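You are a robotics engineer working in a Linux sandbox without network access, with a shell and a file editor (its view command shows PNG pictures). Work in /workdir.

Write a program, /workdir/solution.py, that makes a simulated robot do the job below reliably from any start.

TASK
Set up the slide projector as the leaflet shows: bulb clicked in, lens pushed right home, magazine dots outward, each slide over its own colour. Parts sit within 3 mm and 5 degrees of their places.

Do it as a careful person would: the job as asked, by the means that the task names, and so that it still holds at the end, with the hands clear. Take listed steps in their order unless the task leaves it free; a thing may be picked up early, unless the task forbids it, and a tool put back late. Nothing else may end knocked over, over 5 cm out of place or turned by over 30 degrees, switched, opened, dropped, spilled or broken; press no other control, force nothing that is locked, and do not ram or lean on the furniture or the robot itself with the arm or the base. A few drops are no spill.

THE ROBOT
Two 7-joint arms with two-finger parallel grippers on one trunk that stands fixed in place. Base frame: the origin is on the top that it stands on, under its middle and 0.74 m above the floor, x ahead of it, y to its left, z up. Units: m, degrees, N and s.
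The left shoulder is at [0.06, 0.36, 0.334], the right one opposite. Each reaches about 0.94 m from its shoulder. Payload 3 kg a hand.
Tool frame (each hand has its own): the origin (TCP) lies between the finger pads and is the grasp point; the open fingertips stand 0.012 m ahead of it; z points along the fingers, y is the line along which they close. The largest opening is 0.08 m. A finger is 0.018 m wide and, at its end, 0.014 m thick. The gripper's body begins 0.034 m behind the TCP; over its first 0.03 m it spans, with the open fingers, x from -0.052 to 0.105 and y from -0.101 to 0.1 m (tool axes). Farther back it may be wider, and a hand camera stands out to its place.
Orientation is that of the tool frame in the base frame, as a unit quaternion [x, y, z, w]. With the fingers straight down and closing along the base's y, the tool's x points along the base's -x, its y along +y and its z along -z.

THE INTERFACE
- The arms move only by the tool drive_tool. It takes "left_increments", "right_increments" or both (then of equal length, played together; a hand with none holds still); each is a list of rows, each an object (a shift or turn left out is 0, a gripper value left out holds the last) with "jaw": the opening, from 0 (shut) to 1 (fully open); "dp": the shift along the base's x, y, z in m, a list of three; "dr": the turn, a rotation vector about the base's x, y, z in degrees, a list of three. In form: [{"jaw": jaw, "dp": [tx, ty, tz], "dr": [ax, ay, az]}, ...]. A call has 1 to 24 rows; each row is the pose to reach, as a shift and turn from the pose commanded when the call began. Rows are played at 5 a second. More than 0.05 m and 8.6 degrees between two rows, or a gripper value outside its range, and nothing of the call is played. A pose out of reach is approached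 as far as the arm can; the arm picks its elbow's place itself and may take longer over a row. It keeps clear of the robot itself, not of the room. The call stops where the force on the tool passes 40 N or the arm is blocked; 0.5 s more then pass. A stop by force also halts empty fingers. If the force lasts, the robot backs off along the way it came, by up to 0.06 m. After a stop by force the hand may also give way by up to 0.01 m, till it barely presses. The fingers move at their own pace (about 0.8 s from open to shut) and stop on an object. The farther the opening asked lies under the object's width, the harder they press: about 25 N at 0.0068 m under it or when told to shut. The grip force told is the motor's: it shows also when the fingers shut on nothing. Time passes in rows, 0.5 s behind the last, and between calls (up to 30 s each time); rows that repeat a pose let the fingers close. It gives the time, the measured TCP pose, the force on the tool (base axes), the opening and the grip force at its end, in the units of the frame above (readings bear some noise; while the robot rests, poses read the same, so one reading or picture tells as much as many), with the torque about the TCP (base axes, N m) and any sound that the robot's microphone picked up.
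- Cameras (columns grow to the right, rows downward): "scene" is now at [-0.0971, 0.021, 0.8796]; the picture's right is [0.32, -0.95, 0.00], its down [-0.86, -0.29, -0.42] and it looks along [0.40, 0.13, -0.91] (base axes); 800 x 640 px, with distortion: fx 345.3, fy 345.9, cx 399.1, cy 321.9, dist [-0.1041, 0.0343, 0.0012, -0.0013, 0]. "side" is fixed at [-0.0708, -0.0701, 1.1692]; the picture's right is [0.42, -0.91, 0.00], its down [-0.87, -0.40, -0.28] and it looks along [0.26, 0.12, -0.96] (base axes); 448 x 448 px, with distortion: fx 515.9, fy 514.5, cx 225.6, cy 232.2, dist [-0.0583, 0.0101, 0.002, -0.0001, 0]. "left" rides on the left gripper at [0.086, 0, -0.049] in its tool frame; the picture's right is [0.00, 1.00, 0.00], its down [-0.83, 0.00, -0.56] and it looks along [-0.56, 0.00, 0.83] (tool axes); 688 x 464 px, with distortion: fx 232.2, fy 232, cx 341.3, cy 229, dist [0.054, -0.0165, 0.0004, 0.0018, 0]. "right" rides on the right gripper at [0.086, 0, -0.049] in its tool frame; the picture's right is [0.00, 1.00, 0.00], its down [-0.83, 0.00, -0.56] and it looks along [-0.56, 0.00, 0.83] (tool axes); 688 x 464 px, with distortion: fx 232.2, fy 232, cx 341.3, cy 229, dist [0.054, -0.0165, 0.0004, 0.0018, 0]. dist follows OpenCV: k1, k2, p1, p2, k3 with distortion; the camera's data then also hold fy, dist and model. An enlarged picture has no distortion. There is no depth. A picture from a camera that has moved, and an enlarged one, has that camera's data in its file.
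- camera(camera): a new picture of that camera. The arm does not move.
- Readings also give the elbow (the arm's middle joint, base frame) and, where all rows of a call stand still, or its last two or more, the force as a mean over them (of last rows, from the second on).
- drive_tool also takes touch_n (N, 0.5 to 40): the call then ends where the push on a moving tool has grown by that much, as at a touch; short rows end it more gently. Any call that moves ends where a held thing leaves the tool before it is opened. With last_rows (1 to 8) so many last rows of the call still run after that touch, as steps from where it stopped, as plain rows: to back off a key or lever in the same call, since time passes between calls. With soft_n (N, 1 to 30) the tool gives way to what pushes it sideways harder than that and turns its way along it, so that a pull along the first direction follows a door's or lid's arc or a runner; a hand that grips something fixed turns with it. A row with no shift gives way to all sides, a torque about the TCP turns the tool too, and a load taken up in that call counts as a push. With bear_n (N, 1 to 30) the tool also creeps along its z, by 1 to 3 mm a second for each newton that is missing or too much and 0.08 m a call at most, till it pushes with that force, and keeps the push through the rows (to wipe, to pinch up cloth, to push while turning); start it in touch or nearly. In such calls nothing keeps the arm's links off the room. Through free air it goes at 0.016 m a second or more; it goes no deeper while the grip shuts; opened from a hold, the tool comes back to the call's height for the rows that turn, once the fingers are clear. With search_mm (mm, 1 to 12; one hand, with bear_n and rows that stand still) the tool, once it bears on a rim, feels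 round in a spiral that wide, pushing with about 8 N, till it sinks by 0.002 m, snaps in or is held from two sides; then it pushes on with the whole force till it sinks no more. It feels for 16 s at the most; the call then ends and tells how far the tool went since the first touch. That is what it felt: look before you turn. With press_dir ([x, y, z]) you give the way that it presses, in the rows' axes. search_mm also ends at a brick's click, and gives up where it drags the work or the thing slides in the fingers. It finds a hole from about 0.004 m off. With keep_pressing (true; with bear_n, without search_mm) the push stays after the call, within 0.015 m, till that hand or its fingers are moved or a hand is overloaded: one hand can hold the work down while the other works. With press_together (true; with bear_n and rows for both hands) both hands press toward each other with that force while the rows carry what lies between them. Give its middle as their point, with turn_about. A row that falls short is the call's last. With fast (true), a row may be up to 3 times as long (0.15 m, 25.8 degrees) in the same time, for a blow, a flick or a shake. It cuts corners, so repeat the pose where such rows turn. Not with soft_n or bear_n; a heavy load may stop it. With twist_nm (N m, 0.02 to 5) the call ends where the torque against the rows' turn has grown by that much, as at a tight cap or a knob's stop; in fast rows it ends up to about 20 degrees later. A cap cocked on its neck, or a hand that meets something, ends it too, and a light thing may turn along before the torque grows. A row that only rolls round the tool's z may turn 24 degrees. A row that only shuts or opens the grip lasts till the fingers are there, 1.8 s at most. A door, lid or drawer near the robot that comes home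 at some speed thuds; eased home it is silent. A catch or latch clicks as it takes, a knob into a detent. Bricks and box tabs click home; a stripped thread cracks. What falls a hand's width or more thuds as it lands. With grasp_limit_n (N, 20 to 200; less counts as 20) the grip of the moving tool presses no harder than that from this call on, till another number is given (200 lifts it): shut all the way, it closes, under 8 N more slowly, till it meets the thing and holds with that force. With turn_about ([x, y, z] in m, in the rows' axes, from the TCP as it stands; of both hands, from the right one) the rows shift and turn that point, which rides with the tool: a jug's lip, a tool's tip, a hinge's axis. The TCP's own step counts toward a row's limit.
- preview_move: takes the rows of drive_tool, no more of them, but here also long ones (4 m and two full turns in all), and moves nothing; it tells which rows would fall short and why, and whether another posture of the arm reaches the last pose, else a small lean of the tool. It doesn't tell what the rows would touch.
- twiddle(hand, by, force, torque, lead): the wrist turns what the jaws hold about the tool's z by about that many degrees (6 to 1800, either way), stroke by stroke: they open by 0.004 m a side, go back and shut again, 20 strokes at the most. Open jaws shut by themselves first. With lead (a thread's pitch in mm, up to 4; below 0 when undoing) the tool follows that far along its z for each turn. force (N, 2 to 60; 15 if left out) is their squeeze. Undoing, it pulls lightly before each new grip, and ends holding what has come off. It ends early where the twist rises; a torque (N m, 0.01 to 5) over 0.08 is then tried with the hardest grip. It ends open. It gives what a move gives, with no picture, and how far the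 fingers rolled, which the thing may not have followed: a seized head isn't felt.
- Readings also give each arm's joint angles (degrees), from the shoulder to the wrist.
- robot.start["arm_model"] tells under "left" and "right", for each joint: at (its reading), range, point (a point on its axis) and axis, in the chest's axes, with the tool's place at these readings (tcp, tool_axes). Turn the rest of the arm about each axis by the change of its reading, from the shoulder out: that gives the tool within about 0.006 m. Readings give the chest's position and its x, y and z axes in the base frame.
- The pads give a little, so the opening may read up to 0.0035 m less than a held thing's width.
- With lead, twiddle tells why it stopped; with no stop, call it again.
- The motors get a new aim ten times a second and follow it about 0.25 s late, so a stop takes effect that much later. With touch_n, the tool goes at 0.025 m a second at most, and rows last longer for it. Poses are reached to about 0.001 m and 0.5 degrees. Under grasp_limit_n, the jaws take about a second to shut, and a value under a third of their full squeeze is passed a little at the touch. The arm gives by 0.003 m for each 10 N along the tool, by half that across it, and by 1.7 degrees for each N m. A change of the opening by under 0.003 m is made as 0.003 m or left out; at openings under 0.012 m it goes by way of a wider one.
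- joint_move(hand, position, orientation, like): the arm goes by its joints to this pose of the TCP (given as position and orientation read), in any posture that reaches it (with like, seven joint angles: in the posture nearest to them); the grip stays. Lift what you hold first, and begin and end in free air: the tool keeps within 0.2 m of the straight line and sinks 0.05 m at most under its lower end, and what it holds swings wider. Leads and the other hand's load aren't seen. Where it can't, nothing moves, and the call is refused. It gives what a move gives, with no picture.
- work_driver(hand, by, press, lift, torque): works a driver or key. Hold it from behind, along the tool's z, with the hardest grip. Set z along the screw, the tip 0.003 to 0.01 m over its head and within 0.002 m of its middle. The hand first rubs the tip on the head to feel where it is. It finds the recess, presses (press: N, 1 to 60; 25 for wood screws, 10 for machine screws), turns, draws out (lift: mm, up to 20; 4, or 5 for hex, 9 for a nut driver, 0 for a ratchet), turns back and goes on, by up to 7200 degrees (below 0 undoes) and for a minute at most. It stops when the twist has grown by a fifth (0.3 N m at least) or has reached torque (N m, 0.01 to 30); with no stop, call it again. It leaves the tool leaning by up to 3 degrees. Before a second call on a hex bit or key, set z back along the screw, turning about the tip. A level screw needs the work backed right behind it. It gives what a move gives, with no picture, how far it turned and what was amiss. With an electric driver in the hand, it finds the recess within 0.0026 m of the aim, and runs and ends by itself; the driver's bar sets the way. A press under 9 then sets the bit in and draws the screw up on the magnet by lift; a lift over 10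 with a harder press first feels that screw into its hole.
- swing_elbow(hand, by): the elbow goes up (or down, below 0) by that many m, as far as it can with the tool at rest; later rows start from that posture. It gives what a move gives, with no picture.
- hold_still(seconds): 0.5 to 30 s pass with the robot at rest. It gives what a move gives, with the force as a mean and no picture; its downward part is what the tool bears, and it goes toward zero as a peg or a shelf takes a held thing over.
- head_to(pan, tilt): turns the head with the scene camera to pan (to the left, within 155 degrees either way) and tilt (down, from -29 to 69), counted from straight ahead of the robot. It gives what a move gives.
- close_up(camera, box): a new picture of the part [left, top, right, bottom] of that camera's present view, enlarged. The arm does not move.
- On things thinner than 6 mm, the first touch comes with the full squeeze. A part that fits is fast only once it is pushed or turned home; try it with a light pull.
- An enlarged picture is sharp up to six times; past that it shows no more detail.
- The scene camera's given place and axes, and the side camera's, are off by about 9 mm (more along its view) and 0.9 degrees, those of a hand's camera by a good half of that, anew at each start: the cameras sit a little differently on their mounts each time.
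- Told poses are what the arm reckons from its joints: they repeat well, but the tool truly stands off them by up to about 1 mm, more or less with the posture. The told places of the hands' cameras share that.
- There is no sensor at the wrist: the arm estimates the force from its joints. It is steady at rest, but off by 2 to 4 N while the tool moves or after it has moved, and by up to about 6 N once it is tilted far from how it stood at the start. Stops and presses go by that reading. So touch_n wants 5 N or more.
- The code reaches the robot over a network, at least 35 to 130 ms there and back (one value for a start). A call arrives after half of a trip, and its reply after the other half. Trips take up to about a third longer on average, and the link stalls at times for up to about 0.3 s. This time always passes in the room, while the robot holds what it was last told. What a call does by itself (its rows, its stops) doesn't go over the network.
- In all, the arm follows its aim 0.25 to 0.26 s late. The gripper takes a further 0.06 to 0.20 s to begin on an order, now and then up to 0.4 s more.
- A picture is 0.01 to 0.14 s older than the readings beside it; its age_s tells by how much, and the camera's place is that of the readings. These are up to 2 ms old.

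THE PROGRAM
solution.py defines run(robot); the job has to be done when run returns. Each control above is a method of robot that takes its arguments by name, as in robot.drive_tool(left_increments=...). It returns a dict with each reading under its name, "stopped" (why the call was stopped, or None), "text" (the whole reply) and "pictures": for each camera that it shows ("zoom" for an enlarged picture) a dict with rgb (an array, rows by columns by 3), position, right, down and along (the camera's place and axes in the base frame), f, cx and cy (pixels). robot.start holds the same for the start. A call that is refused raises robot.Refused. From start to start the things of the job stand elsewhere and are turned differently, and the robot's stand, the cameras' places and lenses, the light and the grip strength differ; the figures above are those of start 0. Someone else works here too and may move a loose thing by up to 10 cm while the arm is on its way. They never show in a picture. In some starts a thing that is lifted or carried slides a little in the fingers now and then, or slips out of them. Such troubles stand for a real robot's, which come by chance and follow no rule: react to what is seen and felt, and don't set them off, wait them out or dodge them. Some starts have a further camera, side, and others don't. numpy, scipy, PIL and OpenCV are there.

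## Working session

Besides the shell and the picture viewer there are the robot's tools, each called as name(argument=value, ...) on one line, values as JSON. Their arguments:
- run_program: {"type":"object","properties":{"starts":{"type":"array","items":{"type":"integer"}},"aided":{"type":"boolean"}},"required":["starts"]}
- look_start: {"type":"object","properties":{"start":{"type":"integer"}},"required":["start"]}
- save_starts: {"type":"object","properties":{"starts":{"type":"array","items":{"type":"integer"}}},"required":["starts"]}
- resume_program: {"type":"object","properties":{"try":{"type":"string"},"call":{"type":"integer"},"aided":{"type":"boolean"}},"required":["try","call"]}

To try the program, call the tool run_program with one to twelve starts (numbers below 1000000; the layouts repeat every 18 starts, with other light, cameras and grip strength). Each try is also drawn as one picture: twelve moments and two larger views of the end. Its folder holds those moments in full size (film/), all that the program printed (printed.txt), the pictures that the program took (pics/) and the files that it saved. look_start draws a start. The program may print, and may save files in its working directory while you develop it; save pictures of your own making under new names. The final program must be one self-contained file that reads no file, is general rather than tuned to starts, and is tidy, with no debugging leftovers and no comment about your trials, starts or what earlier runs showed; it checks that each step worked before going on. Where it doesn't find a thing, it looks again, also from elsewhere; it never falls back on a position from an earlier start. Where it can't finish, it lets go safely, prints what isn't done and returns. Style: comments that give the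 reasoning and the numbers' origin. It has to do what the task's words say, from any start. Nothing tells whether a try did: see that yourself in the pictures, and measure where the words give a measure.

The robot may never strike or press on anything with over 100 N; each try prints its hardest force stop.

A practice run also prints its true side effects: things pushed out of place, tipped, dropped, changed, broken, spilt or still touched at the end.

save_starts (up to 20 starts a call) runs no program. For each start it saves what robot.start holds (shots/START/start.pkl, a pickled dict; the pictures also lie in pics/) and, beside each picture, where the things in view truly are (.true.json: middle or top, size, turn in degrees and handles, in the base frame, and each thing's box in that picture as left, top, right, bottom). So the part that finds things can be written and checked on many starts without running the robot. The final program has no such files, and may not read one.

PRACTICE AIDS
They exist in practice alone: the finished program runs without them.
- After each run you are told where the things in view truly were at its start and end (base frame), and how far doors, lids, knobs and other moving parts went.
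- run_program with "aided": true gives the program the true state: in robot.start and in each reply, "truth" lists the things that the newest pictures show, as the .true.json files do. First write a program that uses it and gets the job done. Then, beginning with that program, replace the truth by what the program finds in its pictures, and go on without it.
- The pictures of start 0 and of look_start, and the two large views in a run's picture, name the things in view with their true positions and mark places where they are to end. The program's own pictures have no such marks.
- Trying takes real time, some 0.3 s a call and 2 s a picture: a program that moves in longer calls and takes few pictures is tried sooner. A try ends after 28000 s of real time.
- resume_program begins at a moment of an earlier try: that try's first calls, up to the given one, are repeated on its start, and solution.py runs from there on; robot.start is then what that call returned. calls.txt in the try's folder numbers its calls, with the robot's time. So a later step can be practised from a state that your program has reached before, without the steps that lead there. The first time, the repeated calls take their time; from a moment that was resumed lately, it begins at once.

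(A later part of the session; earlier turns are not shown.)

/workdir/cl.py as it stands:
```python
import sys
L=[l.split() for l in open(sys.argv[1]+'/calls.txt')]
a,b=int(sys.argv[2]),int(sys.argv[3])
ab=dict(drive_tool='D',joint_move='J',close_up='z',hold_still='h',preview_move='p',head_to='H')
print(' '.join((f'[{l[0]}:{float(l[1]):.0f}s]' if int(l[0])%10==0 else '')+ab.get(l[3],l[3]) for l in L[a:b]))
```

run_program(starts=[729,730,731,732,733,734,735,736,737])

```text
start 729: the program ran to its end; ended at 957 s after 638 calls; force stops 0; side effects: none; picture: runs/078_start729/film.png
truly, at the start (base frame, m): slide projector middle [0.354, 0.034, 0.059], turned -167.0 degrees; condenser lens middle [0.222, 0.239, 0.03], turned -92.0 degrees; heat filter middle [0.221, 0.195, 0.03], turned -92.0 degrees; lamp house cover middle [0.38, 0.278, 0.048], turned 59.0 degrees; projection lens middle [0.447, -0.154, 0.03], turned -93.0 degrees; slide magazine middle [0.476, -0.282, 0.014], turned 84.0 degrees; red slide middle [0.218, -0.3, 0.029], turned -54.0 degrees; white slide middle [0.154, -0.213, 0.029], turned -54.0 degrees; blue slide middle [0.24, -0.329, 0.029], turned -54.0 degrees; yellow slide middle [0.176, -0.242, 0.029], turned -54.0 degrees; green slide middle [0.197, -0.271, 0.029], turned -54.0 degrees; projector bulb middle [0.139, 0.213, 0.014], turned -74.0 degrees; leaflet middle [0.632, 0.007, 0.133], turned -91.0 degrees; lens cradle middle [0.446, -0.158, 0.008], turned -93.0 degrees; slide rack middle [0.197, -0.271, 0.009], turned -54.0 degrees; lamp block middle [0.26, 0.345, 0.01], turned -90.0 degrees
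truly, at the end (base frame, m): slide projector middle [0.273, 0.042, 0.059], turned -167.0 degrees; condenser lens middle [0.335, 0.015, 0.084], turned -166.0 degrees; heat filter middle [0.3, 0.005, 0.084], turned -166.0 degrees; lamp house cover middle [0.243, -0.467, 0.04], turned 143.0 degrees; projection lens middle [0.447, -0.154, 0.03], turned -93.0 degrees; slide magazine middle [0.471, -0.266, 0.014], turned 89.0 degrees; red slide middle [0.218, -0.3, 0.029], turned -54.0 degrees; white slide middle [0.154, -0.213, 0.029], turned -54.0 degrees; blue slide middle [0.24, -0.329, 0.029], turned -54.0 degrees; yellow slide middle [0.176, -0.242, 0.029], turned -54.0 degrees; green slide middle [0.197, -0.271, 0.029], turned -54.0 degrees; projector bulb middle [0.373, 0.023, 0.088], turned 58.0 degrees
Setback: the projector isn't where it was.
Setback: the cover has slipped.
Setback: the right arm didn't get there: stopped (right hand): the held thing left the tool; the commanded pose is now the measured one.
Setback: the cover isn't where it was.
Setback: no hand gets at the cover.
Setback: no hand gets at the cover.
Setback: no hand gets at the cover.
Setback: no hand gets at the cover.
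Setback: no hand gets at the cover.
Setback: no hand gets at the cover.
Setback: no hand gets at the cover.
Setback: no hand gets at the cover.
Setback: no hand gets at the cover.
Not done: cover, lens, magazine, red slide, white slide, blue slide, yellow slide, green slide.

start 730: the program ran to its end; ended at 619 s after 431 calls; force stops 0; side effects: none; picture: runs/078_start730/film.png
truly, at the start (base frame, m): slide projector middle [0.293, 0.167, 0.059], turned -100.0 degrees; condenser lens middle [0.197, 0.397, 0.03], turned -98.0 degrees; heat filter middle [0.191, 0.353, 0.03], turned -98.0 degrees; lamp house cover middle [0.388, 0.451, 0.048], turned -168.0 degrees; projection lens middle [0.472, 0.02, 0.023], turned -10.0 degrees; slide magazine middle [0.546, -0.215, 0.014], turned 114.0 degrees; red slide middle [0.28, -0.171, 0.029], turned -104.0 degrees; white slide middle [0.307, -0.066, 0.029], turned -104.0 degrees; blue slide middle [0.272, -0.206, 0.029], turned -104.0 degrees; yellow slide middle [0.298, -0.101, 0.029], turned -104.0 degrees; green slide middle [0.289, -0.136, 0.029], turned -104.0 degrees; projector bulb middle [0.325, 0.581, 0.014], turned -95.0 degrees; lamp block middle [0.26, 0.495, 0.01], turned -90.0 degrees; leaflet middle [0.628, 0.206, 0.133], turned -90.0 degrees; glass rack middle [0.194, 0.375, 0.01], turned -98.0 degrees
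truly, at the end (base frame, m): slide projector middle [0.293, 0.167, 0.059], turned -100.0 degrees; condenser lens middle [0.344, 0.213, 0.084], turned -100.0 degrees; heat filter middle [0.338, 0.178, 0.084], turned -100.0 degrees; lamp house cover middle [0.343, 0.214, 0.098], turned 81.0 degrees; projection lens middle [0.321, 0.085, 0.083], turned -100.0 degrees; slide magazine middle [0.24, 0.176, 0.064], turned -100.0 degrees; red slide middle [0.248, 0.22, 0.079], turned -100.0 degrees; white slide middle [0.244, 0.198, 0.079], turned -100.0 degrees; blue slide middle [0.24, 0.177, 0.079], turned -100.0 degrees; yellow slide middle [0.237, 0.155, 0.079], turned -100.0 degrees; green slide middle [0.233, 0.133, 0.079], turned -100.0 degrees; projector bulb middle [0.349, 0.251, 0.088], turned 56.0 degrees; lamp block middle [0.26, 0.495, 0.01], turned -90.0 degrees
The projector is set up.

start 731: the program ran to its end; ended at 1699 s after 893 calls; force stops 0; side effects: none; picture: runs/078_start731/film.png
truly, at the start (base frame, m): slide projector middle [0.317, 0.22, 0.059], turned -101.0 degrees; condenser lens middle [0.226, 0.459, 0.03], turned -74.0 degrees; heat filter middle [0.238, 0.416, 0.03], turned -74.0 degrees; lamp house cover middle [0.395, 0.544, 0.048], turned 174.0 degrees; projection lens middle [0.426, 0.017, 0.03], turned -84.0 degrees; slide magazine middle [0.585, -0.105, 0.014], turned 45.0 degrees; red slide middle [0.309, -0.129, 0.029], turned -78.0 degrees; white slide middle [0.287, -0.024, 0.029], turned -78.0 degrees; blue slide middle [0.317, -0.165, 0.029], turned -78.0 degrees; yellow slide middle [0.295, -0.059, 0.029], turned -78.0 degrees; green slide middle [0.302, -0.094, 0.029], turned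 -78.0 degrees; projector bulb middle [0.143, 0.566, 0.014], turned 111.0 degrees; leaflet middle [0.576, 0.247, 0.133], turned -89.0 degrees; lens cradle middle [0.426, 0.013, 0.008], turned -84.0 degrees; glass rack middle [0.232, 0.438, 0.01], turned -74.0 degrees; slide rack middle [0.302, -0.094, 0.009], turned -78.0 degrees
truly, at the end (base frame, m): slide projector middle [0.317, 0.22, 0.059], turned -101.0 degrees; condenser lens middle [0.37, 0.265, 0.084], turned -101.0 degrees; heat filter middle [0.362, 0.23, 0.084], turned -101.0 degrees; lamp house cover middle [0.37, 0.266, 0.098], turned 79.0 degrees; projection lens middle [0.365, 0.035, 0.036], turned -98.0 degrees; slide magazine middle [0.585, -0.105, 0.014], turned 45.0 degrees; red slide middle [0.309, -0.129, 0.029], turned -78.0 degrees; white slide middle [0.287, -0.024, 0.029], turned -78.0 degrees; blue slide middle [0.317, -0.165, 0.029], turned -78.0 degrees; yellow slide middle [0.295, -0.059, 0.029], turned -78.0 degrees; green slide middle [0.302, -0.094, 0.029], turned -78.0 degrees; projector bulb middle [0.376, 0.303, 0.088], turned 79.0 degrees; lamp block middle [0.209, 0.559, 0.01], turned -104.0 degrees; glass rack middle [0.232, 0.438, 0.01], turned -74.0 degrees
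Setback: the left arm didn't get there: stopped (left hand): the held thing left the tool; the commanded pose is now the measured one.
Setback: the lens isn't to be seen.
Setback: the lens isn't to be seen.
Setback: the lens isn't where it was.
Setback: the lens isn't to be seen.
Setback: the lens isn't to be seen.
Setback: the lens isn't to be seen.
Setback: the lens isn't to be seen.
Setback: the lens isn't to be seen.
Setback: the lens isn't to be seen.
Setback: the lens isn't to be seen.
Setback: the lens isn't to be seen.
Not done: lens, magazine, red slide, white slide, blue slide, yellow slide, green slide.

start 732: the program ran to its end; ended at 809 s after 545 calls; force stops 0; side effects: none; picture: runs/078_start732/film.png
truly, at the start (base frame, m): slide projector middle [0.265, 0.019, 0.059], turned -179.0 degrees; condenser lens middle [0.275, 0.215, 0.03], turned -92.0 degrees; heat filter middle [0.273, 0.171, 0.03], turned -92.0 degrees; lamp house cover middle [0.372, 0.291, 0.048], turned 87.0 degrees; projection lens middle [0.439, -0.03, 0.023], turned 105.0 degrees; slide magazine middle [0.49, -0.379, 0.014], turned 20.0 degrees; red slide middle [0.226, -0.292, 0.029], turned -108.0 degrees; white slide middle [0.259, -0.189, 0.029], turned -108.0 degrees; blue slide middle [0.215, -0.327, 0.029], turned -108.0 degrees; yellow slide middle [0.248, -0.224, 0.029], turned -108.0 degrees; green slide middle [0.237, -0.258, 0.029], turned -108.0 degrees; projector bulb middle [0.168, 0.221, 0.014], turned 112.0 degrees; leaflet middle [0.645, -0.029, 0.133], turned -93.0 degrees; lens cradle middle [0.425, -0.225, 0.008], turned -90.0 degrees
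truly, at the end (base frame, m): slide projector middle [0.267, 0.014, 0.059], turned -176.0 degrees; condenser lens middle [0.324, -0.024, 0.084], turned -176.0 degrees; heat filter middle [0.288, -0.026, 0.084], turned -176.0 degrees; lamp house cover middle [0.325, -0.024, 0.098], turned 5.0 degrees; projection lens middle [0.195, -0.033, 0.083], turned -176.0 degrees; slide magazine middle [0.263, 0.069, 0.064], turned -176.0 degrees; red slide middle [0.306, 0.073, 0.079], turned -176.0 degrees; white slide middle [0.284, 0.071, 0.079], turned -176.0 degrees; blue slide middle [0.262, 0.068, 0.079], turned -176.0 degrees; yellow slide middle [0.24, 0.068, 0.079], turned -176.0 degrees; green slide middle [0.218, 0.066, 0.079], turned -176.0 degrees; projector bulb middle [0.363, -0.022, 0.088], turned 70.0 degrees
Setback: the projector isn't where it was.
Setback: the lens doesn't go in.
Setback: the projector isn't where it was.
The projector is set up.

start 733: the program ran to its end; ended at 679 s after 455 calls; force stops 0; side effects: none; picture: runs/078_start733/film.png
truly, at the start (base frame, m): slide projector middle [0.258, -0.123, 0.059], turned 89.0 degrees; condenser lens middle [0.246, 0.115, 0.03], turned -109.0 degrees; heat filter middle [0.232, 0.074, 0.03], turned -109.0 degrees; lamp house cover middle [0.4, 0.178, 0.048], turned -105.0 degrees; projection lens middle [0.424, -0.145, 0.023], turned -112.0 degrees; slide magazine middle [0.487, -0.519, 0.014], turned -129.0 degrees; red slide middle [0.338, -0.412, 0.029], turned -67.0 degrees; white slide middle [0.296, -0.312, 0.029], turned -67.0 degrees; blue slide middle [0.352, -0.445, 0.029], turned -67.0 degrees; yellow slide middle [0.31, -0.346, 0.029], turned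 -67.0 degrees; green slide middle [0.324, -0.379, 0.029], turned -67.0 degrees; projector bulb middle [0.062, 0.238, 0.014], turned 115.0 degrees; leaflet middle [0.638, -0.074, 0.133], turned -85.0 degrees; slide rack middle [0.324, -0.379, 0.009], turned -67.0 degrees; lens cradle middle [0.425, -0.325, 0.008], turned -90.0 degrees
truly, at the end (base frame, m): slide projector middle [0.258, -0.123, 0.059], turned 89.0 degrees; condenser lens middle [0.215, -0.176, 0.084], turned 89.0 degrees; heat filter middle [0.215, -0.14, 0.084], turned 88.0 degrees; lamp house cover middle [0.215, -0.177, 0.098], turned -91.0 degrees; projection lens middle [0.217, -0.047, 0.083], turned 89.0 degrees; slide magazine middle [0.312, -0.124, 0.064], turned 88.0 degrees; red slide middle [0.311, -0.167, 0.079], turned -91.0 degrees; white slide middle [0.311, -0.145, 0.079], turned 89.0 degrees; blue slide middle [0.313, -0.123, 0.079], turned -92.0 degrees; yellow slide middle [0.313, -0.102, 0.079], turned 88.0 degrees; green slide middle [0.313, -0.08, 0.079], turned 88.0 degrees; projector bulb middle [0.214, -0.215, 0.088], turned -33.0 degrees; slide rack middle [0.324, -0.378, 0.009], turned -67.0 degrees
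The projector is set up.

start 734: the program ran to its end; ended at 851 s after 535 calls; force stops 0; side effects: none; picture: runs/078_start734/film.png
truly, at the start (base frame, m): slide projector middle [0.287, 0.065, 0.059], turned 178.0 degrees; condenser lens middle [0.228, 0.265, 0.03], turned -81.0 degrees; heat filter middle [0.235, 0.221, 0.03], turned -81.0 degrees; lamp house cover middle [0.401, 0.257, 0.048], turned 100.0 degrees; projection lens middle [0.415, -0.106, 0.023], turned 92.0 degrees; slide magazine middle [0.448, -0.285, 0.014], turned 93.0 degrees; red slide middle [0.168, -0.253, 0.029], turned -112.0 degrees; white slide middle [0.208, -0.152, 0.029], turned -112.0 degrees; blue slide middle [0.154, -0.286, 0.029], turned -112.0 degrees; yellow slide middle [0.194, -0.186, 0.029], turned -112.0 degrees; green slide middle [0.181, -0.219, 0.029], turned -112.0 degrees; projector bulb middle [0.079, 0.241, 0.014], turned 179.0 degrees; leaflet middle [0.582, 0.014, 0.133], turned -93.0 degrees; glass rack middle [0.231, 0.243, 0.01], turned -81.0 degrees; lens cradle middle [0.375, -0.175, 0.008], turned -90.0 degrees
truly, at the end (base frame, m): slide projector middle [0.287, 0.065, 0.059], turned 178.0 degrees; condenser lens middle [0.34, 0.02, 0.084], turned 178.0 degrees; heat filter middle [0.304, 0.022, 0.084], turned 177.0 degrees; lamp house cover middle [0.34, 0.021, 0.098], turned -2.0 degrees; projection lens middle [0.211, 0.026, 0.083], turned 178.0 degrees; slide magazine middle [0.29, 0.119, 0.064], turned 178.0 degrees; red slide middle [0.335, 0.118, 0.079], turned 178.0 degrees; white slide middle [0.312, 0.119, 0.079], turned 178.0 degrees; blue slide middle [0.291, 0.12, 0.079], turned 178.0 degrees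; yellow slide middle [0.269, 0.12, 0.079], turned 178.0 degrees; green slide middle [0.247, 0.121, 0.079], turned 178.0 degrees; projector bulb middle [0.379, 0.019, 0.088], turned 49.0 degrees
Setback: the right hand didn't get there: stopped in row 6 (right hand): the held thing left the tool; the commanded pose is now the measured one.
The projector is set up.

start 735: the program ran to its end; ended at 695 s after 476 calls; force stops 0; side effects: none; picture: runs/078_start735/film.png
truly, at the start (base frame, m): slide projector middle [0.304, 0.12, 0.059], turned 100.0 degrees; condenser lens middle [0.333, 0.358, 0.03], turned -101.0 degrees; heat filter middle [0.325, 0.315, 0.03], turned -101.0 degrees; lamp house cover middle [0.425, 0.495, 0.048], turned -123.0 degrees; projection lens middle [0.392, -0.072, 0.023], turned 179.0 degrees; slide magazine middle [0.536, -0.259, 0.014], turned 98.0 degrees; red slide middle [0.236, -0.162, 0.029], turned -125.0 degrees; white slide middle [0.298, -0.074, 0.029], turned -125.0 degrees; blue slide middle [0.215, -0.192, 0.029], turned -125.0 degrees; yellow slide middle [0.277, -0.103, 0.029], turned -125.0 degrees; green slide middle [0.256, -0.133, 0.029], turned -125.0 degrees; projector bulb middle [0.144, 0.446, 0.014], turned -72.0 degrees; leaflet middle [0.615, 0.089, 0.133], turned -96.0 degrees; lens cradle middle [0.425, -0.125, 0.008], turned -90.0 degrees; slide rack middle [0.256, -0.133, 0.009], turned -125.0 degrees; glass rack middle [0.329, 0.337, 0.01], turned -101.0 degrees
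truly, at the end (base frame, m): slide projector middle [0.304, 0.12, 0.059], turned 100.0 degrees; condenser lens middle [0.272, 0.06, 0.084], turned 99.0 degrees; heat filter middle [0.266, 0.096, 0.084], turned 100.0 degrees; lamp house cover middle [0.271, 0.06, 0.098], turned 100.0 degrees; projection lens middle [0.249, 0.187, 0.083], turned 100.0 degrees; slide magazine middle [0.358, 0.131, 0.064], turned 100.0 degrees; red slide middle [0.366, 0.087, 0.079], turned 100.0 degrees; white slide middle [0.361, 0.109, 0.079], turned 100.0 degrees; blue slide middle [0.357, 0.131, 0.079], turned 100.0 degrees; yellow slide middle [0.355, 0.153, 0.079], turned 100.0 degrees; green slide middle [0.35, 0.174, 0.079], turned 100.0 degrees; projector bulb middle [0.279, 0.021, 0.088], turned -114.0 degrees; lamp block middle [0.26, 0.445, 0.01], turned -90.0 degrees
Setback: the yellow slide seems to have slipped.
The projector is set up.

start 736: the program ran to its end; ended at 1055 s after 674 calls; force stops 0; side effects: none; picture: runs/078_start736/film.png
truly, at the start (base frame, m): slide projector middle [0.301, 0.177, 0.059], turned -88.0 degrees; condenser lens middle [0.232, 0.393, 0.03], turned -106.0 degrees; heat filter middle [0.22, 0.351, 0.03], turned -106.0 degrees; lamp house cover middle [0.36, 0.434, 0.048], turned 100.0 degrees; projection lens middle [0.403, -0.007, 0.022], turned 100.0 degrees; slide magazine middle [0.302, -0.242, 0.014], turned 69.0 degrees; red slide middle [0.255, -0.097, 0.029], turned -114.0 degrees; white slide middle [0.3, 0.001, 0.029], turned -114.0 degrees; blue slide middle [0.241, -0.13, 0.029], turned -114.0 degrees; yellow slide middle [0.285, -0.032, 0.029], turned -114.0 degrees; green slide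 middle [0.27, -0.064, 0.029], turned -114.0 degrees; projector bulb middle [0.059, 0.484, 0.014], turned 71.0 degrees; leaflet middle [0.565, 0.153, 0.133], turned -87.0 degrees; lens cradle middle [0.374, -0.077, 0.008], turned -90.0 degrees; lamp block middle [0.21, 0.495, 0.01], turned -90.0 degrees; glass rack middle [0.226, 0.372, 0.01], turned -106.0 degrees
truly, at the end (base frame, m): slide projector middle [0.301, 0.177, 0.059], turned -88.0 degrees; condenser lens middle [0.341, 0.232, 0.084], turned -89.0 degrees; heat filter middle [0.342, 0.196, 0.084], turned -89.0 degrees; lamp house cover middle [0.341, 0.232, 0.098], turned 91.0 degrees; projection lens middle [0.344, 0.103, 0.083], turned -89.0 degrees; slide magazine middle [0.246, 0.176, 0.064], turned -89.0 degrees; red slide middle [0.245, 0.22, 0.079], turned -89.0 degrees; white slide middle [0.246, 0.198, 0.079], turned -89.0 degrees; blue slide middle [0.246, 0.176, 0.079], turned -89.0 degrees; yellow slide middle [0.247, 0.155, 0.079], turned -89.0 degrees; green slide middle [0.247, 0.132, 0.079], turned -89.0 degrees; projector bulb middle [0.34, 0.271, 0.088], turned -38.0 degrees; lamp block middle [0.21, 0.495, 0.01], turned -90.0 degrees
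Setback: the left hand didn't get there: stopped in row 6 (left hand): the held thing left the tool; the commanded pose is now the measured one.
Setback: the right hand didn't get there: stopped in row 8 (right hand): the held thing left the tool; the commanded pose is now the measured one.
Setback: the fingers missed the magazine.
Setback: the right hand didn't get there: stopped in row 8 (right hand): the held thing left the tool; the commanded pose is now the measured one.
The projector is set up.

start 737: the program ran to its end; ended at 843 s after 553 calls; force stops 0; side effects: none; picture: runs/078_start737/film.png
truly, at the start (base frame, m): slide projector middle [0.3, 0.009, 0.059], turned 175.0 degrees; condenser lens middle [0.322, 0.255, 0.03], turned -107.0 degrees; heat filter middle [0.309, 0.213, 0.03], turned -107.0 degrees; lamp house cover middle [0.502, 0.288, 0.048], turned -150.0 degrees; projection lens middle [0.369, -0.178, 0.023], turned -94.0 degrees; slide magazine middle [0.462, -0.397, 0.014], turned 171.0 degrees; red slide middle [0.224, -0.318, 0.029], turned -124.0 degrees; white slide middle [0.285, -0.229, 0.029], turned -124.0 degrees; blue slide middle [0.204, -0.348, 0.029], turned -124.0 degrees; yellow slide middle [0.264, -0.259, 0.029], turned -124.0 degrees; green slide middle [0.244, -0.289, 0.029], turned -124.0 degrees; projector bulb middle [0.079, 0.202, 0.014], turned 110.0 degrees; lens cradle middle [0.425, -0.225, 0.008], turned -90.0 degrees; leaflet middle [0.598, -0.052, 0.133], turned -83.0 degrees; glass rack middle [0.316, 0.234, 0.01], turned -107.0 degrees; slide rack middle [0.244, -0.289, 0.009], turned -124.0 degrees
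truly, at the end (base frame, m): slide projector middle [0.3, 0.009, 0.059], turned 175.0 degrees; condenser lens middle [0.35, -0.037, 0.084], turned 175.0 degrees; heat filter middle [0.314, -0.035, 0.084], turned 175.0 degrees; lamp house cover middle [0.351, -0.038, 0.098], turned 175.0 degrees; projection lens middle [0.222, -0.027, 0.083], turned 175.0 degrees; slide magazine middle [0.304, 0.063, 0.064], turned 175.0 degrees; red slide middle [0.347, 0.059, 0.079], turned 175.0 degrees; white slide middle [0.326, 0.061, 0.079], turned 175.0 degrees; blue slide middle [0.304, 0.063, 0.079], turned 175.0 degrees; yellow slide middle [0.282, 0.065, 0.079], turned 175.0 degrees; green slide middle [0.261, 0.066, 0.079], turned 175.0 degrees; projector bulb middle [0.389, -0.041, 0.088], turned 88.0 degrees
Setback: something is in the way of the fingers at the lens.
Setback: the green slide seems to have slipped.
Setback: the blue slide seems to have slipped.
The projector is set up.
```

View /workdir/runs/078_start729/film.png

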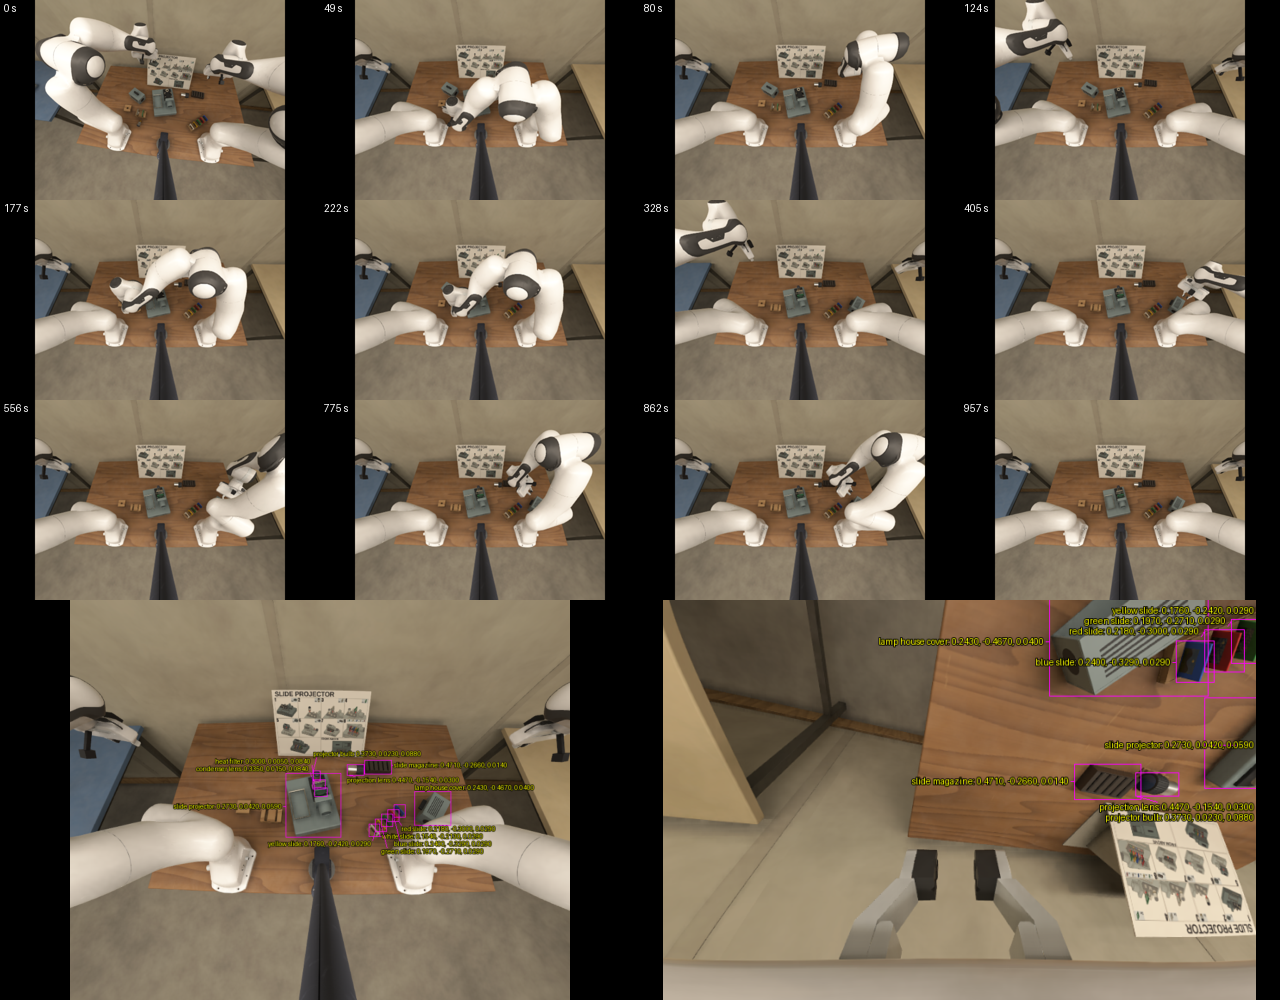

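```bash
cd /workdir
cp -r src src_v8; python3 cl.py runs/078_start729 150 420 | cut -c1-1500; ls runs/078_start729/pics | grep png | tr '\n' ' '
```

```text
z J J p h z z D h [160:235s]z z D D D D h z z D [170:249s]J J p h z D D D D h [180:261s]z J J p h z z J J J [190:278s]J h J J h z z z z J [200:302s]J h z z z J J D J J [210:337s]p h z z J J h z z z [220:350s]z J J D h z D J J p [230:379s]h z J J J J p h z J [240:395s]J J J D p h z D J J [250:411s]J p h z J J J J p h [260:422s]z J J J J p h z J J [270:439s]h z z z z J p h z J [280:452s]J J J p h z J J J J [290:464s]p h z J J J J p h z [300:479s]J J J J p h z J J J [310:495s]J p h z J J h z z z [320:503s]z J p h z J J J J p [330:521s]h z J J J J p h z J [340:537s]J J J p h z J J J J [350:549s]p h z J J J J p h z [360:564s]J J h z z z z J p h [370:575s]z J J J J p h z J J [380:594s]J J p h z J J J J p [390:607s]h z J J J J p h z J [400:623s]J J J p h z J J h z [410:635s]z z z J p h z J J J [420:653s]J
000_left.png 000_right.png 000_scene.png 000_side.png 009_zoom.png 010_zoom.png 011_zoom.png 013_zoom.png 016_zoom.png 017_zoom.png 018_zoom.png 019_zoom.png 024_zoom.png 031_zoom.png 032_zoom.png 033_zoom.png 041_zoom.png 054_zoom.png 060_zoom.png 067_zoom.png 076_zoom.png 077_zoom.png 084_zoom.png 085_zoom.png 086_zoom.png 087_zoom.png 092_zoom.png 093_zoom.png 106_zoom.png 115_zoom.png 116_zoom.png 120_zoom.png 121_zoom.png 129_zoom.png 130_zoom.png 138_zoom.png 139_zoom.png 146_zoom.png 151_zoom.png 152_zoom.png 156_zoom.png 157_zoom.png 164_zoom.png 165_zoom.png 170_zoom.png 177_zoom.png 182_zoom.png 183_zoom.png 187_zoom.png 188_zoom.png 194_zoom.png 195_zoom.png 202_zoom.png 209_zoom.png 214_zoom.png 215_zoom.png 225_zoom.png 226_zoom.png 227_zoom.png 228_zoom.png 233_zoom.png 234_zoom.png 235_zoom.png 244_zoom.png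 245_zoom.png 250_zoom.png 251_zoom.png 252_zoom.png 253_zoom.png 259_zoom.png 265_zoom.png 273_zoom.png 281_zoom.png 289_zoom.png 296_zoom.png 304_zoom.png 308_zoom.png 309_zoom.png 310_zoom.png 311_zoom.png 315_zoom.png 323_zoom.png 330_zoom.png 338_zoom.png 345_zoom.png 352_zoom.png 357_zoom.png 358_zoom.png 359_zoom.png 360_zoom.png 364_zoom.png 371_zoom.png 379_zoom.png 386_zoom.png 393_zoom.png 401_zoom.png 405_zoom.png 406_zoom.png 407_zoom.png 408_zoom.png 412_zoom.png 420_zoom.png 427_zoom.png 434_zoom.png 441_zoom.png 449_zoom.png 453_zoom.png 454_zoom.png 455_zoom.png 456_zoom.png 460_zoom.png 467_zoom.png 475_zoom.png 482_zoom.png 489_zoom.png 497_zoom.png 501_zoom.png 502_zoom.png 503_zoom.png 504_zoom.png 508_zoom.png 515_zoom.png 523_zoom.png 530_zoom.png 537_zoom.png 544_zoom.png 548_zoom.png 549_zoom.png 550_zoom.png 551_zoom.png 556_zoom.png 563_zoom.png 570_zoom.png 577_zoom.png 584_zoom.png 592_zoom.png 596_zoom.png 597_zoom.png 598_zoom.png 599_zoom.png 603_zoom.png 609_zoom.png 615_zoom.png 623_zoom.png 630_zoom.png 637_zoom.png 638_zoom.png 639_zoom.png 643_zoom.png 644_zoom.png 645_zoom.png 646_zoom.png 651_zoom.png 659_zoom.png 666_zoom.png 673_zoom.png 680_zoom.png 687_zoom.png 
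```

```bash
cd /workdir/runs/078_start729/pics; python3 ../../../mont.py ../../../v/a.png 5 380 $(ls *_zoom.png | awk -F_ '$1>=202 && $1<=345'); sed -n 178,202p ../calls.txt | tr '\n' ';'; cat ../../../src/plan.py
```

```text
178 259.7 s drive_tool;179 260.9 s hold_still;180 260.9 s close_up;181 262.4 s joint_move;182 264.8 s joint_move;183 264.8 s preview_move;184 266.0 s hold_still;185 266.0 s close_up;186 266.5 s close_up;187 273.1 s joint_move;188 275.0 s joint_move;189 276.9 s joint_move;190 278.5 s joint_move;191 279.7 s hold_still;192 281.3 s joint_move;193 283.7 s joint_move;194 284.9 s hold_still;195 284.9 s close_up;196 285.0 s close_up;197 285.1 s close_up;198 285.1 s close_up;199 300.7 s joint_move;200 302.4 s joint_move;201 303.5 s hold_still;202 303.6 s close_up;

# ---------------------------------------------------------------- choosing hands, grips and postures
Visit = namedtuple("Visit", "cost poses angles choice")  # the tool's way, the posture to begin in, what was chosen
NOWHERE = Visit(np.inf, None, None, None)
PARK = np.array([20, -35, -62, 135, -25, 65, -40.0])  # out to the side, where the arm hides little of the table
HOVER = 0.075  # from this far back, the hand's camera has a part in the middle of its picture
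CLEAR = 0.05  # from this far back, the open fingers are clear of what they held
# For a change of grip: from hand to hand, by way of the table, and the same for a plate, which then lies flat.
HANDOVER_COST, RELAY_COST, FLAT_COST = 6.0, 11.0, 45.0
CELL = 0.02
GRID = np.stack(np.meshgrid(np.arange(-0.1, 0.9, CELL), np.arange(-0.8, 0.81, CELL), 0.0, indexing="ij"), -1)[:, :, 0]
UPRIGHT = np.array([turn("z", heading) @ turn("y", 180) for heading in range(0, 360, 15)])  # the fingers straight down


def sampled(poses, step=0.012):
    return [poses[0]] + [between(a, b, s) for a, b in zip(poses, poses[1:])
                         for s in np.linspace(0, 1, int(apart(a, b)[0] / step) + 2)[1:]]


def and_off(poses):
    """A way to where the hand lets go, with the room that it then needs to draw back."""
    return [*poses, poses[-1] @ shift(z=-CLEAR), poses[-1]]


class Planner:
    """Knows where the things are, and finds ways for the hands among them."""

    def __init__(self, rig):
        self.rig = rig
        self.kit, self.steps = make_kit()
        self.walls = room_boxes((0, -0.6), (0.645, 0.6))  # about a small table, until the true one has been seen
        self.unseen = []  # boxes that stand for things not yet found
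        self.racks = {}  # for each slide or glass, the stretch of rack that it was found in
        self.area = self.table = None  # two corners of the table, and which points of the grid lie on it
        self.doubt = np.ones(GRID.shape[:2])  # how likely each of those points is to hide something
        self.bare = np.zeros((0, 2))  # points of the table with nothing near them
        self.failures = []  # (hand, tool pose) where something didn't work
        self.dead_ends = []  # places where no hand had room to take a part
        self.snags = []  # tool poses on the way to which a finger met something

    def frame(self, part):
        if part.holder is None:
            return SAME
        return self.rig.tool(part.holder) if part.holder in OTHER else self.where(part.holder)

    def where(self, part):
        return self.frame(part) @ part.T

    def note(self, part, T, holder):
        """The part is now at T, with this holder."""
        part.holder = holder
        part.T = squared(inv(self.frame(part)) @ T)
        # The pads keep a plate, and the axis of a round part that is held across, in the plane midway between them.
        if part.edge_on():
            tilt = np.cross(part.T[:3, 0], Y) * np.sign(part.T[1, 0])
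        elif holder in OTHER and len(part.rolls) > 1 and abs(part.T[1, 2]) < 0.5:
            tilt = np.cross(Y, part.T[:3, 2]) * part.T[1, 2]
        else:
            return
        part.T = pose(part.T[:3, 3] * [1, 0, 1], Rotation.from_rotvec(tilt).as_matrix() @ part.T[:3, :3])

    def known(self):
        """The things whose place is known."""
        def located(part):
            return part.T is not None and (not isinstance(part.holder, Part) or located(part.holder))
        return [part for part in self.kit.values() if located(part)]

    def inset(self, place):
        """How far within the table's edges a place lies."""
        return min(*(place[:2] - self.area[0]), *(self.area[1] - place[:2]))

    def load(self, hand):
        return [part for part in self.steps if part.holder == hand]

    def hull(self, hand):
        """The hand's boxes with those of its load."""
        return hand_boxes(self.rig.width(hand)) + [b for part in self.load(hand) for b in placed(part.T, part.boxes)]

    def boxes(self, without=()):
        standing = [part for part in self.known() if part.holder not in OTHER and part not in without]
        return (self.walls + self.unseen + list(self.racks.values())
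                + [b for part in standing for b in placed(self.where(part), part.boxes)])

    def space(self, hand, without=(), other_angles=PARK):
        return Space(hand, self.boxes(without), other_angles, self.hull(OTHER[hand]))

    def best_visit(self, space, ways, hull, limit=np.inf):
        """The cheapest of these ways (cost, tool poses, choice) that the hand has room for."""
        if not ways:
            return NOWHERE
        clear = []
        gaps = space.tool_gaps(np.array([poses[-1] for _, poses, _ in ways]), hull)
        for (cost, poses, choice), gap, low in zip(ways, gaps[:2].min(0), gaps[2]):
            if gap > 0.001 and low > 0.0005 and cost < limit:
                gap = space.tool_gaps(np.array(sampled(poses)), hull)[:2].min()
                for hand, T in self.failures:
                    distance, angle = apart(T, poses[-1])
                    cost += 4 * (hand == space.hand and distance < 0.015) * max(1 - angle / 40, 0)
                clear.append((cost + narrowness(gap, 0.001, 0.012), poses, choice))
        cost, index, angles = space.best_posture([way[:2] for way in clear], hull, self.rig.angles(space.hand), limit)
        return NOWHERE if index is None else Visit(cost, clear[index][1], angles, clear[index][2])

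    def pick_visit(self, space, part, T, grip, limit=np.inf):
        """How a hand takes the part if it lies at T; the choice is (the tool in the part's frame, the opening)."""
        def snags(tool):
            return sum(apart(tool, snag)[0] < 0.012 and abs(tool[:3, 1] @ snag[:3, 1]) > 0.9 for snag in self.snags)

        tools = [T @ roll @ grip.T for roll in part.rolls if (T @ roll @ grip.T)[2, 2] < -0.3]
        best = NOWHERE
        # Where a finger has met something, a narrow opening may still get by.
        for play, cost, dread in ((0.016, 0.0, 12), (0.007, 1.5, 5)):
            opening = min(grip.width + play, 0.08)
            ways = [(dread * snags(tool), [tool @ shift(z=-HOVER), tool], inv(T) @ tool) for tool in tools]
            visit = self.best_visit(space, ways, hand_boxes(opening), min(limit, best.cost) - cost)
            if visit.poses:
                best = visit._replace(cost=visit.cost + cost, choice=(visit.choice, opening))
        return best

    def entry_poses(self, part, landing, held):
        """The tool's way into the seat, for a part held at this pose."""
        last = part.seat @ landing @ inv(held)
        return [self.where(part.home) @ mm(*offset) @ last for offset in [*part.entry, O]]

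    def seat_visit(self, hand, part, held, width, limit=np.inf):
        """How this hand puts the part in; the choice is the landing."""
        ways = []
        for cost, landing in part.landings:
            poses = self.entry_poses(part, landing, held)
            # A camera that ends up lower than the seat can't look into it.
            below = (self.where(part.home) @ part.seat)[2, 3] > apply(poses[-1], HAND_EYE)[2]
            ways.append((cost + 2.5 * below, and_off(poses), landing))
        return self.best_visit(self.space(hand, [part]), ways, hand_boxes(width + part.play), limit)

    @staticmethod
    def second_grips(part, held, width, grip):
        """Where a second hand has room for this grip beside the first: (cost, the tool in the part's frame)."""
        tools = np.array([held @ roll @ grip.T for roll in part.rolls])
        tools = tools[tools[:, 2, 2] < 0.45]  # the wrists need room too, so the hands come from well apart
        if not len(tools):
            return []
        boxes, halves = stacked(hand_boxes(min(grip.width + 0.012, 0.08)))
        first = stacked(hand_boxes(width + 0.008))
        gaps = np.min([box_gap(tools[:, None] @ shift(z=-back) @ boxes, halves, *first) for back in (0, 0.02, 0.05)], 0)
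        return [(narrowness(gap, 0.003, 0.012) + 2 * max(T[2, 2], 0), inv(held) @ T)
                for gap, T in zip(gaps, tools) if gap > 0.003]

    def onward(self, hand, part, grip, changes, known, limit=np.inf):
        """What it costs to get the part from this grip into its seat, with so many changes of grip at most."""
        key = hand, id(grip)
        if key not in known:
            known[key] = self.seat_visit(hand, part, inv(grip.T), grip.width).cost if part.seats_with(grip) else np.inf
        best = known[key]
        if changes and part.rests_with(grip):
            return min(best, RELAY_COST)
        for second in part.grips if changes else ():
            cost = HANDOVER_COST + second.cost
            if cost < min(best, limit):
                if (id(grip), id(second)) not in known:
                    room = self.second_grips(part, inv(grip.T), grip.width, second)
                    known[id(grip), id(second)] = min([c for c, _ in room], default=np.inf)
                cost += known[id(grip), id(second)]
            if cost < min(best, limit):
                best = min(best, cost + self.onward(OTHER[hand], part, second, changes - 1, known, min(best, limit) - cost))
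        return best

    def odd_grips(self, space, part):
        """Spare grips on a round part or a plate, moved at random to where there is more room.

        They may be askew by 10 degrees, since the closing fingers turn the part straight.
        """
        T, found, plate = self.where(part), [], isinstance(part, Plate)
        most = [0.007, 0, 0, 0, 0, np.radians(8)] if plate else [0.002, 0, 0.002, *np.radians([6, 6, 10])]
        for grip in part.spare if plate or len(part.rolls) > 1 else ():
            hull = hand_boxes(min(grip.width + 0.007, 0.08))
            holds = np.array([roll @ grip.T for roll in part.rolls])
            gaps = space.tool_gaps(T @ holds, hull).min(0)
            for hold in holds[np.argsort(-gaps)[:2]] if gaps.max() > -0.008 else ():
                errors = CHANCE.uniform(-1, 1, (60, 6)) * most
                tries = hold @ np.array([twist(error) for error in errors])
                gaps = space.tool_gaps(T @ tries, hull).min(0)
                found.append((gaps.max(), Grip(tries[np.argmax(gaps)], grip.width, grip.cost + 1)))
        return [grip for gap, grip in sorted(found, key=lambda entry: -entry[0])[:24] if gap > 0.001]

    def plan_pick(self, part, without=(), aside=False):
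        """The cheapest way to take a part, to put it in or just aside: (cost, hand, grip, visit)."""
        best, known, picks = (np.inf, None, None, None), {}, {}
        spaces = {hand: self.space(hand, [part, *without]) for hand in OTHER}
        for changes, some in [*itertools.product(range(4), (part.grips, part.spare)), (1, None)]:
            if some is None:
                some = self.odd_grips(spaces["left"], part) if best[0] > RELAY_COST + 7 else []
            for grip, hand in itertools.product(sorted(some, key=lambda grip: grip.cost), OTHER):
                # No seat costs less than one, and that much is always to come.
                rest = 1 + changes * HANDOVER_COST if not part.rests_with(grip) else (
                    RELAY_COST if changes else 1 if some is part.grips else np.inf)
                least = grip.cost + (0 if aside else rest)
                if least + 0.5 >= best[0]:
                    continue
                room = best[0] - least
                if (hand, id(grip)) not in picks:
                    picks[hand, id(grip)] = self.pick_visit(spaces[hand], part, self.where(part), grip, room)
                visit = picks[hand, id(grip)]
                cost = grip.cost + visit.cost
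                if visit.cost < room:
                    cost += 0 if aside else min(self.onward(hand, part, grip, changes, known, best[0] - cost), FLAT_COST)
                    if cost < best[0]:
                        best = (cost, hand, grip, visit)
        return best

    def ways_out(self, space, part):
        """The shifts along the table that are open to a part, each with a cost for the lack of room at its end."""
        T, (boxes, halves), moves = self.where(part), stacked(part.boxes), []
        if self.racks and box_gap((T @ boxes)[None], halves, *stacked(self.racks.values()))[0] < -0.008:
            return []  # it would take the rack along
        # On the table it comes to lie flat; on top of something it stays as it is, and may scrape over that.
        aloft = corners(placed(T, part.boxes))[:, 2].min() > 0.045
        resting, scrape = (T, 0.004) if aloft else (part.levelled(T, isinstance(part, Plate)), 0.001)
        holds = np.array([resting @ roll @ grip.T for grip in part.grips + part.spare for roll in part.rolls])
        holds = holds[holds[:, 2, 2] < holds[:, 2, 2].min() + (0.25 if aloft else 0.1)]
        for heading, length in itertools.product(UPRIGHT[:, :3, 0], (0.012, 0.03, 0.06, 0.09, 0.13, 0.18)):
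            move = shift(*heading * length)
            line, end = np.array(sampled([T, move @ T], 0.006))[:, None] @ boxes, (move @ T)[:2, 3]
            gaps = np.minimum(box_gap(line, halves, *space.room),
                              ball_box_gap(FRAME_BALLS[None, :, :3], FRAME_BALLS[:, 3], line, halves))
            if gaps.min() > min(gaps[0], 0.002) - scrape and self.inset(end) > 0.03:
                lack = np.clip(0.012 - space.tool_gaps(move @ holds, hand_boxes(0.066))[:2].min(0), 0, 0.05)
                littered = np.linalg.norm(self.bare - end, axis=1).min(initial=0.06)
                # Where no bare wood was seen, it might shove something along.
                distances = np.linalg.norm(GRID[:, :, None, :2] - line[:, 0, :2, 3], axis=-1) - halves.max()
                swept = self.doubt[(distances.min(-1) < 0.01) & (distances[..., 0] > 0.025)].sum()
                tried = sum(np.linalg.norm(place - end) < 0.035 for place in self.dead_ends)
                cramped = 500 * (lack.min() + lack.mean()) + 10 * (lack.min() > 0.008)
                moves.append((5 * length + cramped + 30 * littered + swept / 2 + 6 * tried, move))
        return moves

    def plan_drag(self, part):
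        """How shut fingertips draw a part out of a tight place: (hand, visit). The choice is the part's shift."""
        hull, spaces = hand_boxes(0), {hand: self.space(hand, [part]) for hand in OTHER}
        # The fingertips, or their lowest edge if the hand leans, bear on the upper face.
        body, half = placed(self.where(part), part.boxes)[0]
        up = np.eye(3)[np.argmax(np.abs(body[2, :3]))] * np.sign(body[2, :3])
        spots = [np.array(spot) for spot in itertools.product((-0.8, 0, 0.8), repeat=3) if np.dot(spot, up) == 0]
        tips = [((lean / 30) ** 2 + (side / 15) ** 2,
                 turn("y", lean) @ turn("x", side) @ mm(9 * np.sign(lean), -14 * np.sign(side), -12))
                for lean in (0, 12, -12, 25, -25, 40) for side in (0, 12, -12, 22, -22)]
        costs = np.repeat([2 * np.linalg.norm(spot) + cost for spot in spots for cost, _ in tips], len(UPRIGHT))
        tools = np.vstack([shift(*apply(body, half * (spot + up))) @ UPRIGHT @ tip for spot in spots for _, tip in tips])

        def cramped(*poses):
            gaps = np.min([spaces["left"].tool_gaps(some, hull)[:2] for some in poses], (0, 1))
            return np.array([narrowness(gap, 0.001, 0.012) for gap in gaps])

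        costs += cramped(tools, tools @ shift(z=-HOVER))
        costs, tools = (some[np.argsort(costs)[:min(np.isfinite(costs).sum(), 400)]] for some in (costs, tools))
        ways = [(cost + more, tool, move) for cost, move in self.ways_out(spaces["left"], part)
                for more, tool in zip(costs + cramped(move @ tools, between(SAME, move, 0.5) @ tools), tools)]
        # Neighbours in this list are much alike, so chance mixes them.
        ways = [(cost, [tool @ shift(z=-HOVER), tool, *and_off([between(tool, move @ tool, 0.5), move @ tool])], move)
                for cost, tool, move in sorted(ways, key=lambda way: way[0] + CHANCE.uniform(0, 3))[:80]]
        return min(((hand, self.best_visit(spaces[hand], ways, hull)) for hand in OTHER), key=lambda entry: entry[1].cost)

    @staticmethod
    def restings(part):
        """How a held part may be put down, best first: with the hand above it and clear of the table, and not tilted."""
        def option(stance, same, tilt):
            tool = stance @ same @ inv(part.T) @ turn("y", tilt)
            tool = shift(z=-corners(placed(tool @ part.T @ inv(same), part.boxes))[:, 2].min()) @ tool
            low = corners(placed(tool, hand_boxes(part.grip.width))).min(0)[2]
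            cost = tool[2, 2] + 3 * (tool[2, 2] > -0.3) + 10 * (low < 0.001) + abs(tilt) / 10
            return cost + (stance is not part.stances[0]) / 2, tool @ part.T

        options = [min((option(stance, same, tilt) for same in (*part.rolls, *part.alike)), key=lambda option: option[0])
                   for stance in part.stances for tilt in (0, 15, -15, 30, -30, 50, -50)]
        return [T for _, T in sorted(options, key=lambda option: option[0])]

    def plan_rest(self, part):
        """Where the hand puts its load down so that it can be taken anew; the choice is the part's pose there."""
        hand, restings = part.holder, self.restings(part)
        takers = sorted(((grip.cost + self.seat_visit(taker, part, inv(grip.T), grip.width).cost, taker, grip)
                         for taker in OTHER for grip in part.grips), key=lambda entry: entry[0])
        spaces = {taker: self.space(taker, [part]) for taker in OTHER}
        best, count = NOWHERE, 0
        boxes, halves = stacked(part.boxes)
        for tried, place in enumerate(CHANCE.permutation(self.bare)[:400]):
            if tried % 60 == 59 and not count:
                restings.pop(0)
            T = shift(*place) @ turn("z", CHANCE.uniform(0, 360)) @ restings[0]
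            if box_gap((T @ boxes)[None], halves, *spaces[hand].room)[0] < 0.04:
                continue
            tool = T @ inv(part.T)
            visit = self.best_visit(spaces[hand], [(0.0, and_off([shift(z=0.06) @ tool, tool]), T)],
                                    hand_boxes(min(part.grip.width + 0.01, 0.08)), min(best.cost, 8))
            if visit.poses:
                rest, count = 30, count + 1  # any place is better than none
                for cost, taker, grip in takers:
                    limit = min(rest, best.cost - visit.cost) - cost
                    rest = min(rest, cost + self.pick_visit(spaces[taker], part, T, grip, limit).cost) if limit > 0.5 else rest
                best = min(best, visit._replace(cost=visit.cost + rest), key=lambda visit: visit.cost)
                if best.cost < takers[0][0] + 2 + count / 5:
                    break
        return best

    def plan_handover(self, part):
        """Where the two hands meet: (cost, the taker's grip, the giver's visit, the taker's visit)."""
        giver, taker = part.holder, OTHER[part.holder]
        options, known = [], {}
        for changes in range(3):
            for grip in part.grips if not options else ():
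                room = self.second_grips(part, part.T, part.grip.width, grip)
                rest = grip.cost + self.onward(taker, part, grip, changes, known) if room else np.inf
                options += [(cost + rest, grip, T) for cost, T in room if rest < np.inf]
        best = (np.inf, None, None, None)
        for cost, grip, T in sorted(options, key=lambda option: option[0])[:30]:
            if cost + 3 > best[0]:
                break
            # The hands come from their own sides, and mostly from above, to a place in front of the robot.
            second = part.T @ T
            across = unit(Z - second[:3, 2])
            ahead = unit(np.cross(across, Z + second[:3, 2] + 0.01 * X))
            meeting = inv(pose(part.T[:3, 3], np.column_stack([ahead, across, np.cross(ahead, across)])))
            ways = []
            for place, heading, pitch in itertools.product(((0.33, 0, 0.24), (0.4, 0, 0.33)), (0, 35, -35), (20, -15, -50)):
                tool = pose(place) @ turn("z", heading) @ turn("y", pitch) @ turn("x" if giver == "left" else "y", 180) @ meeting
                ways.append((strain(postures(taker, tool @ second, 10)).min(initial=np.inf), and_off([tool]), None))
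            give = self.best_visit(self.space(giver), ways, self.hull(giver), best[0] - cost)
            if give.poses:
                tool, opening = give.poses[0] @ second, min(grip.width + 0.012, 0.08)
                take = self.best_visit(self.space(taker, (), give.angles), [(0.0, [tool @ shift(z=-HOVER), tool], (T, opening))],
                                       hand_boxes(opening))
                if cost + give.cost + take.cost / 2 < best[0]:
                    best = (cost + give.cost + take.cost / 2, grip, give, take)
        return best
```

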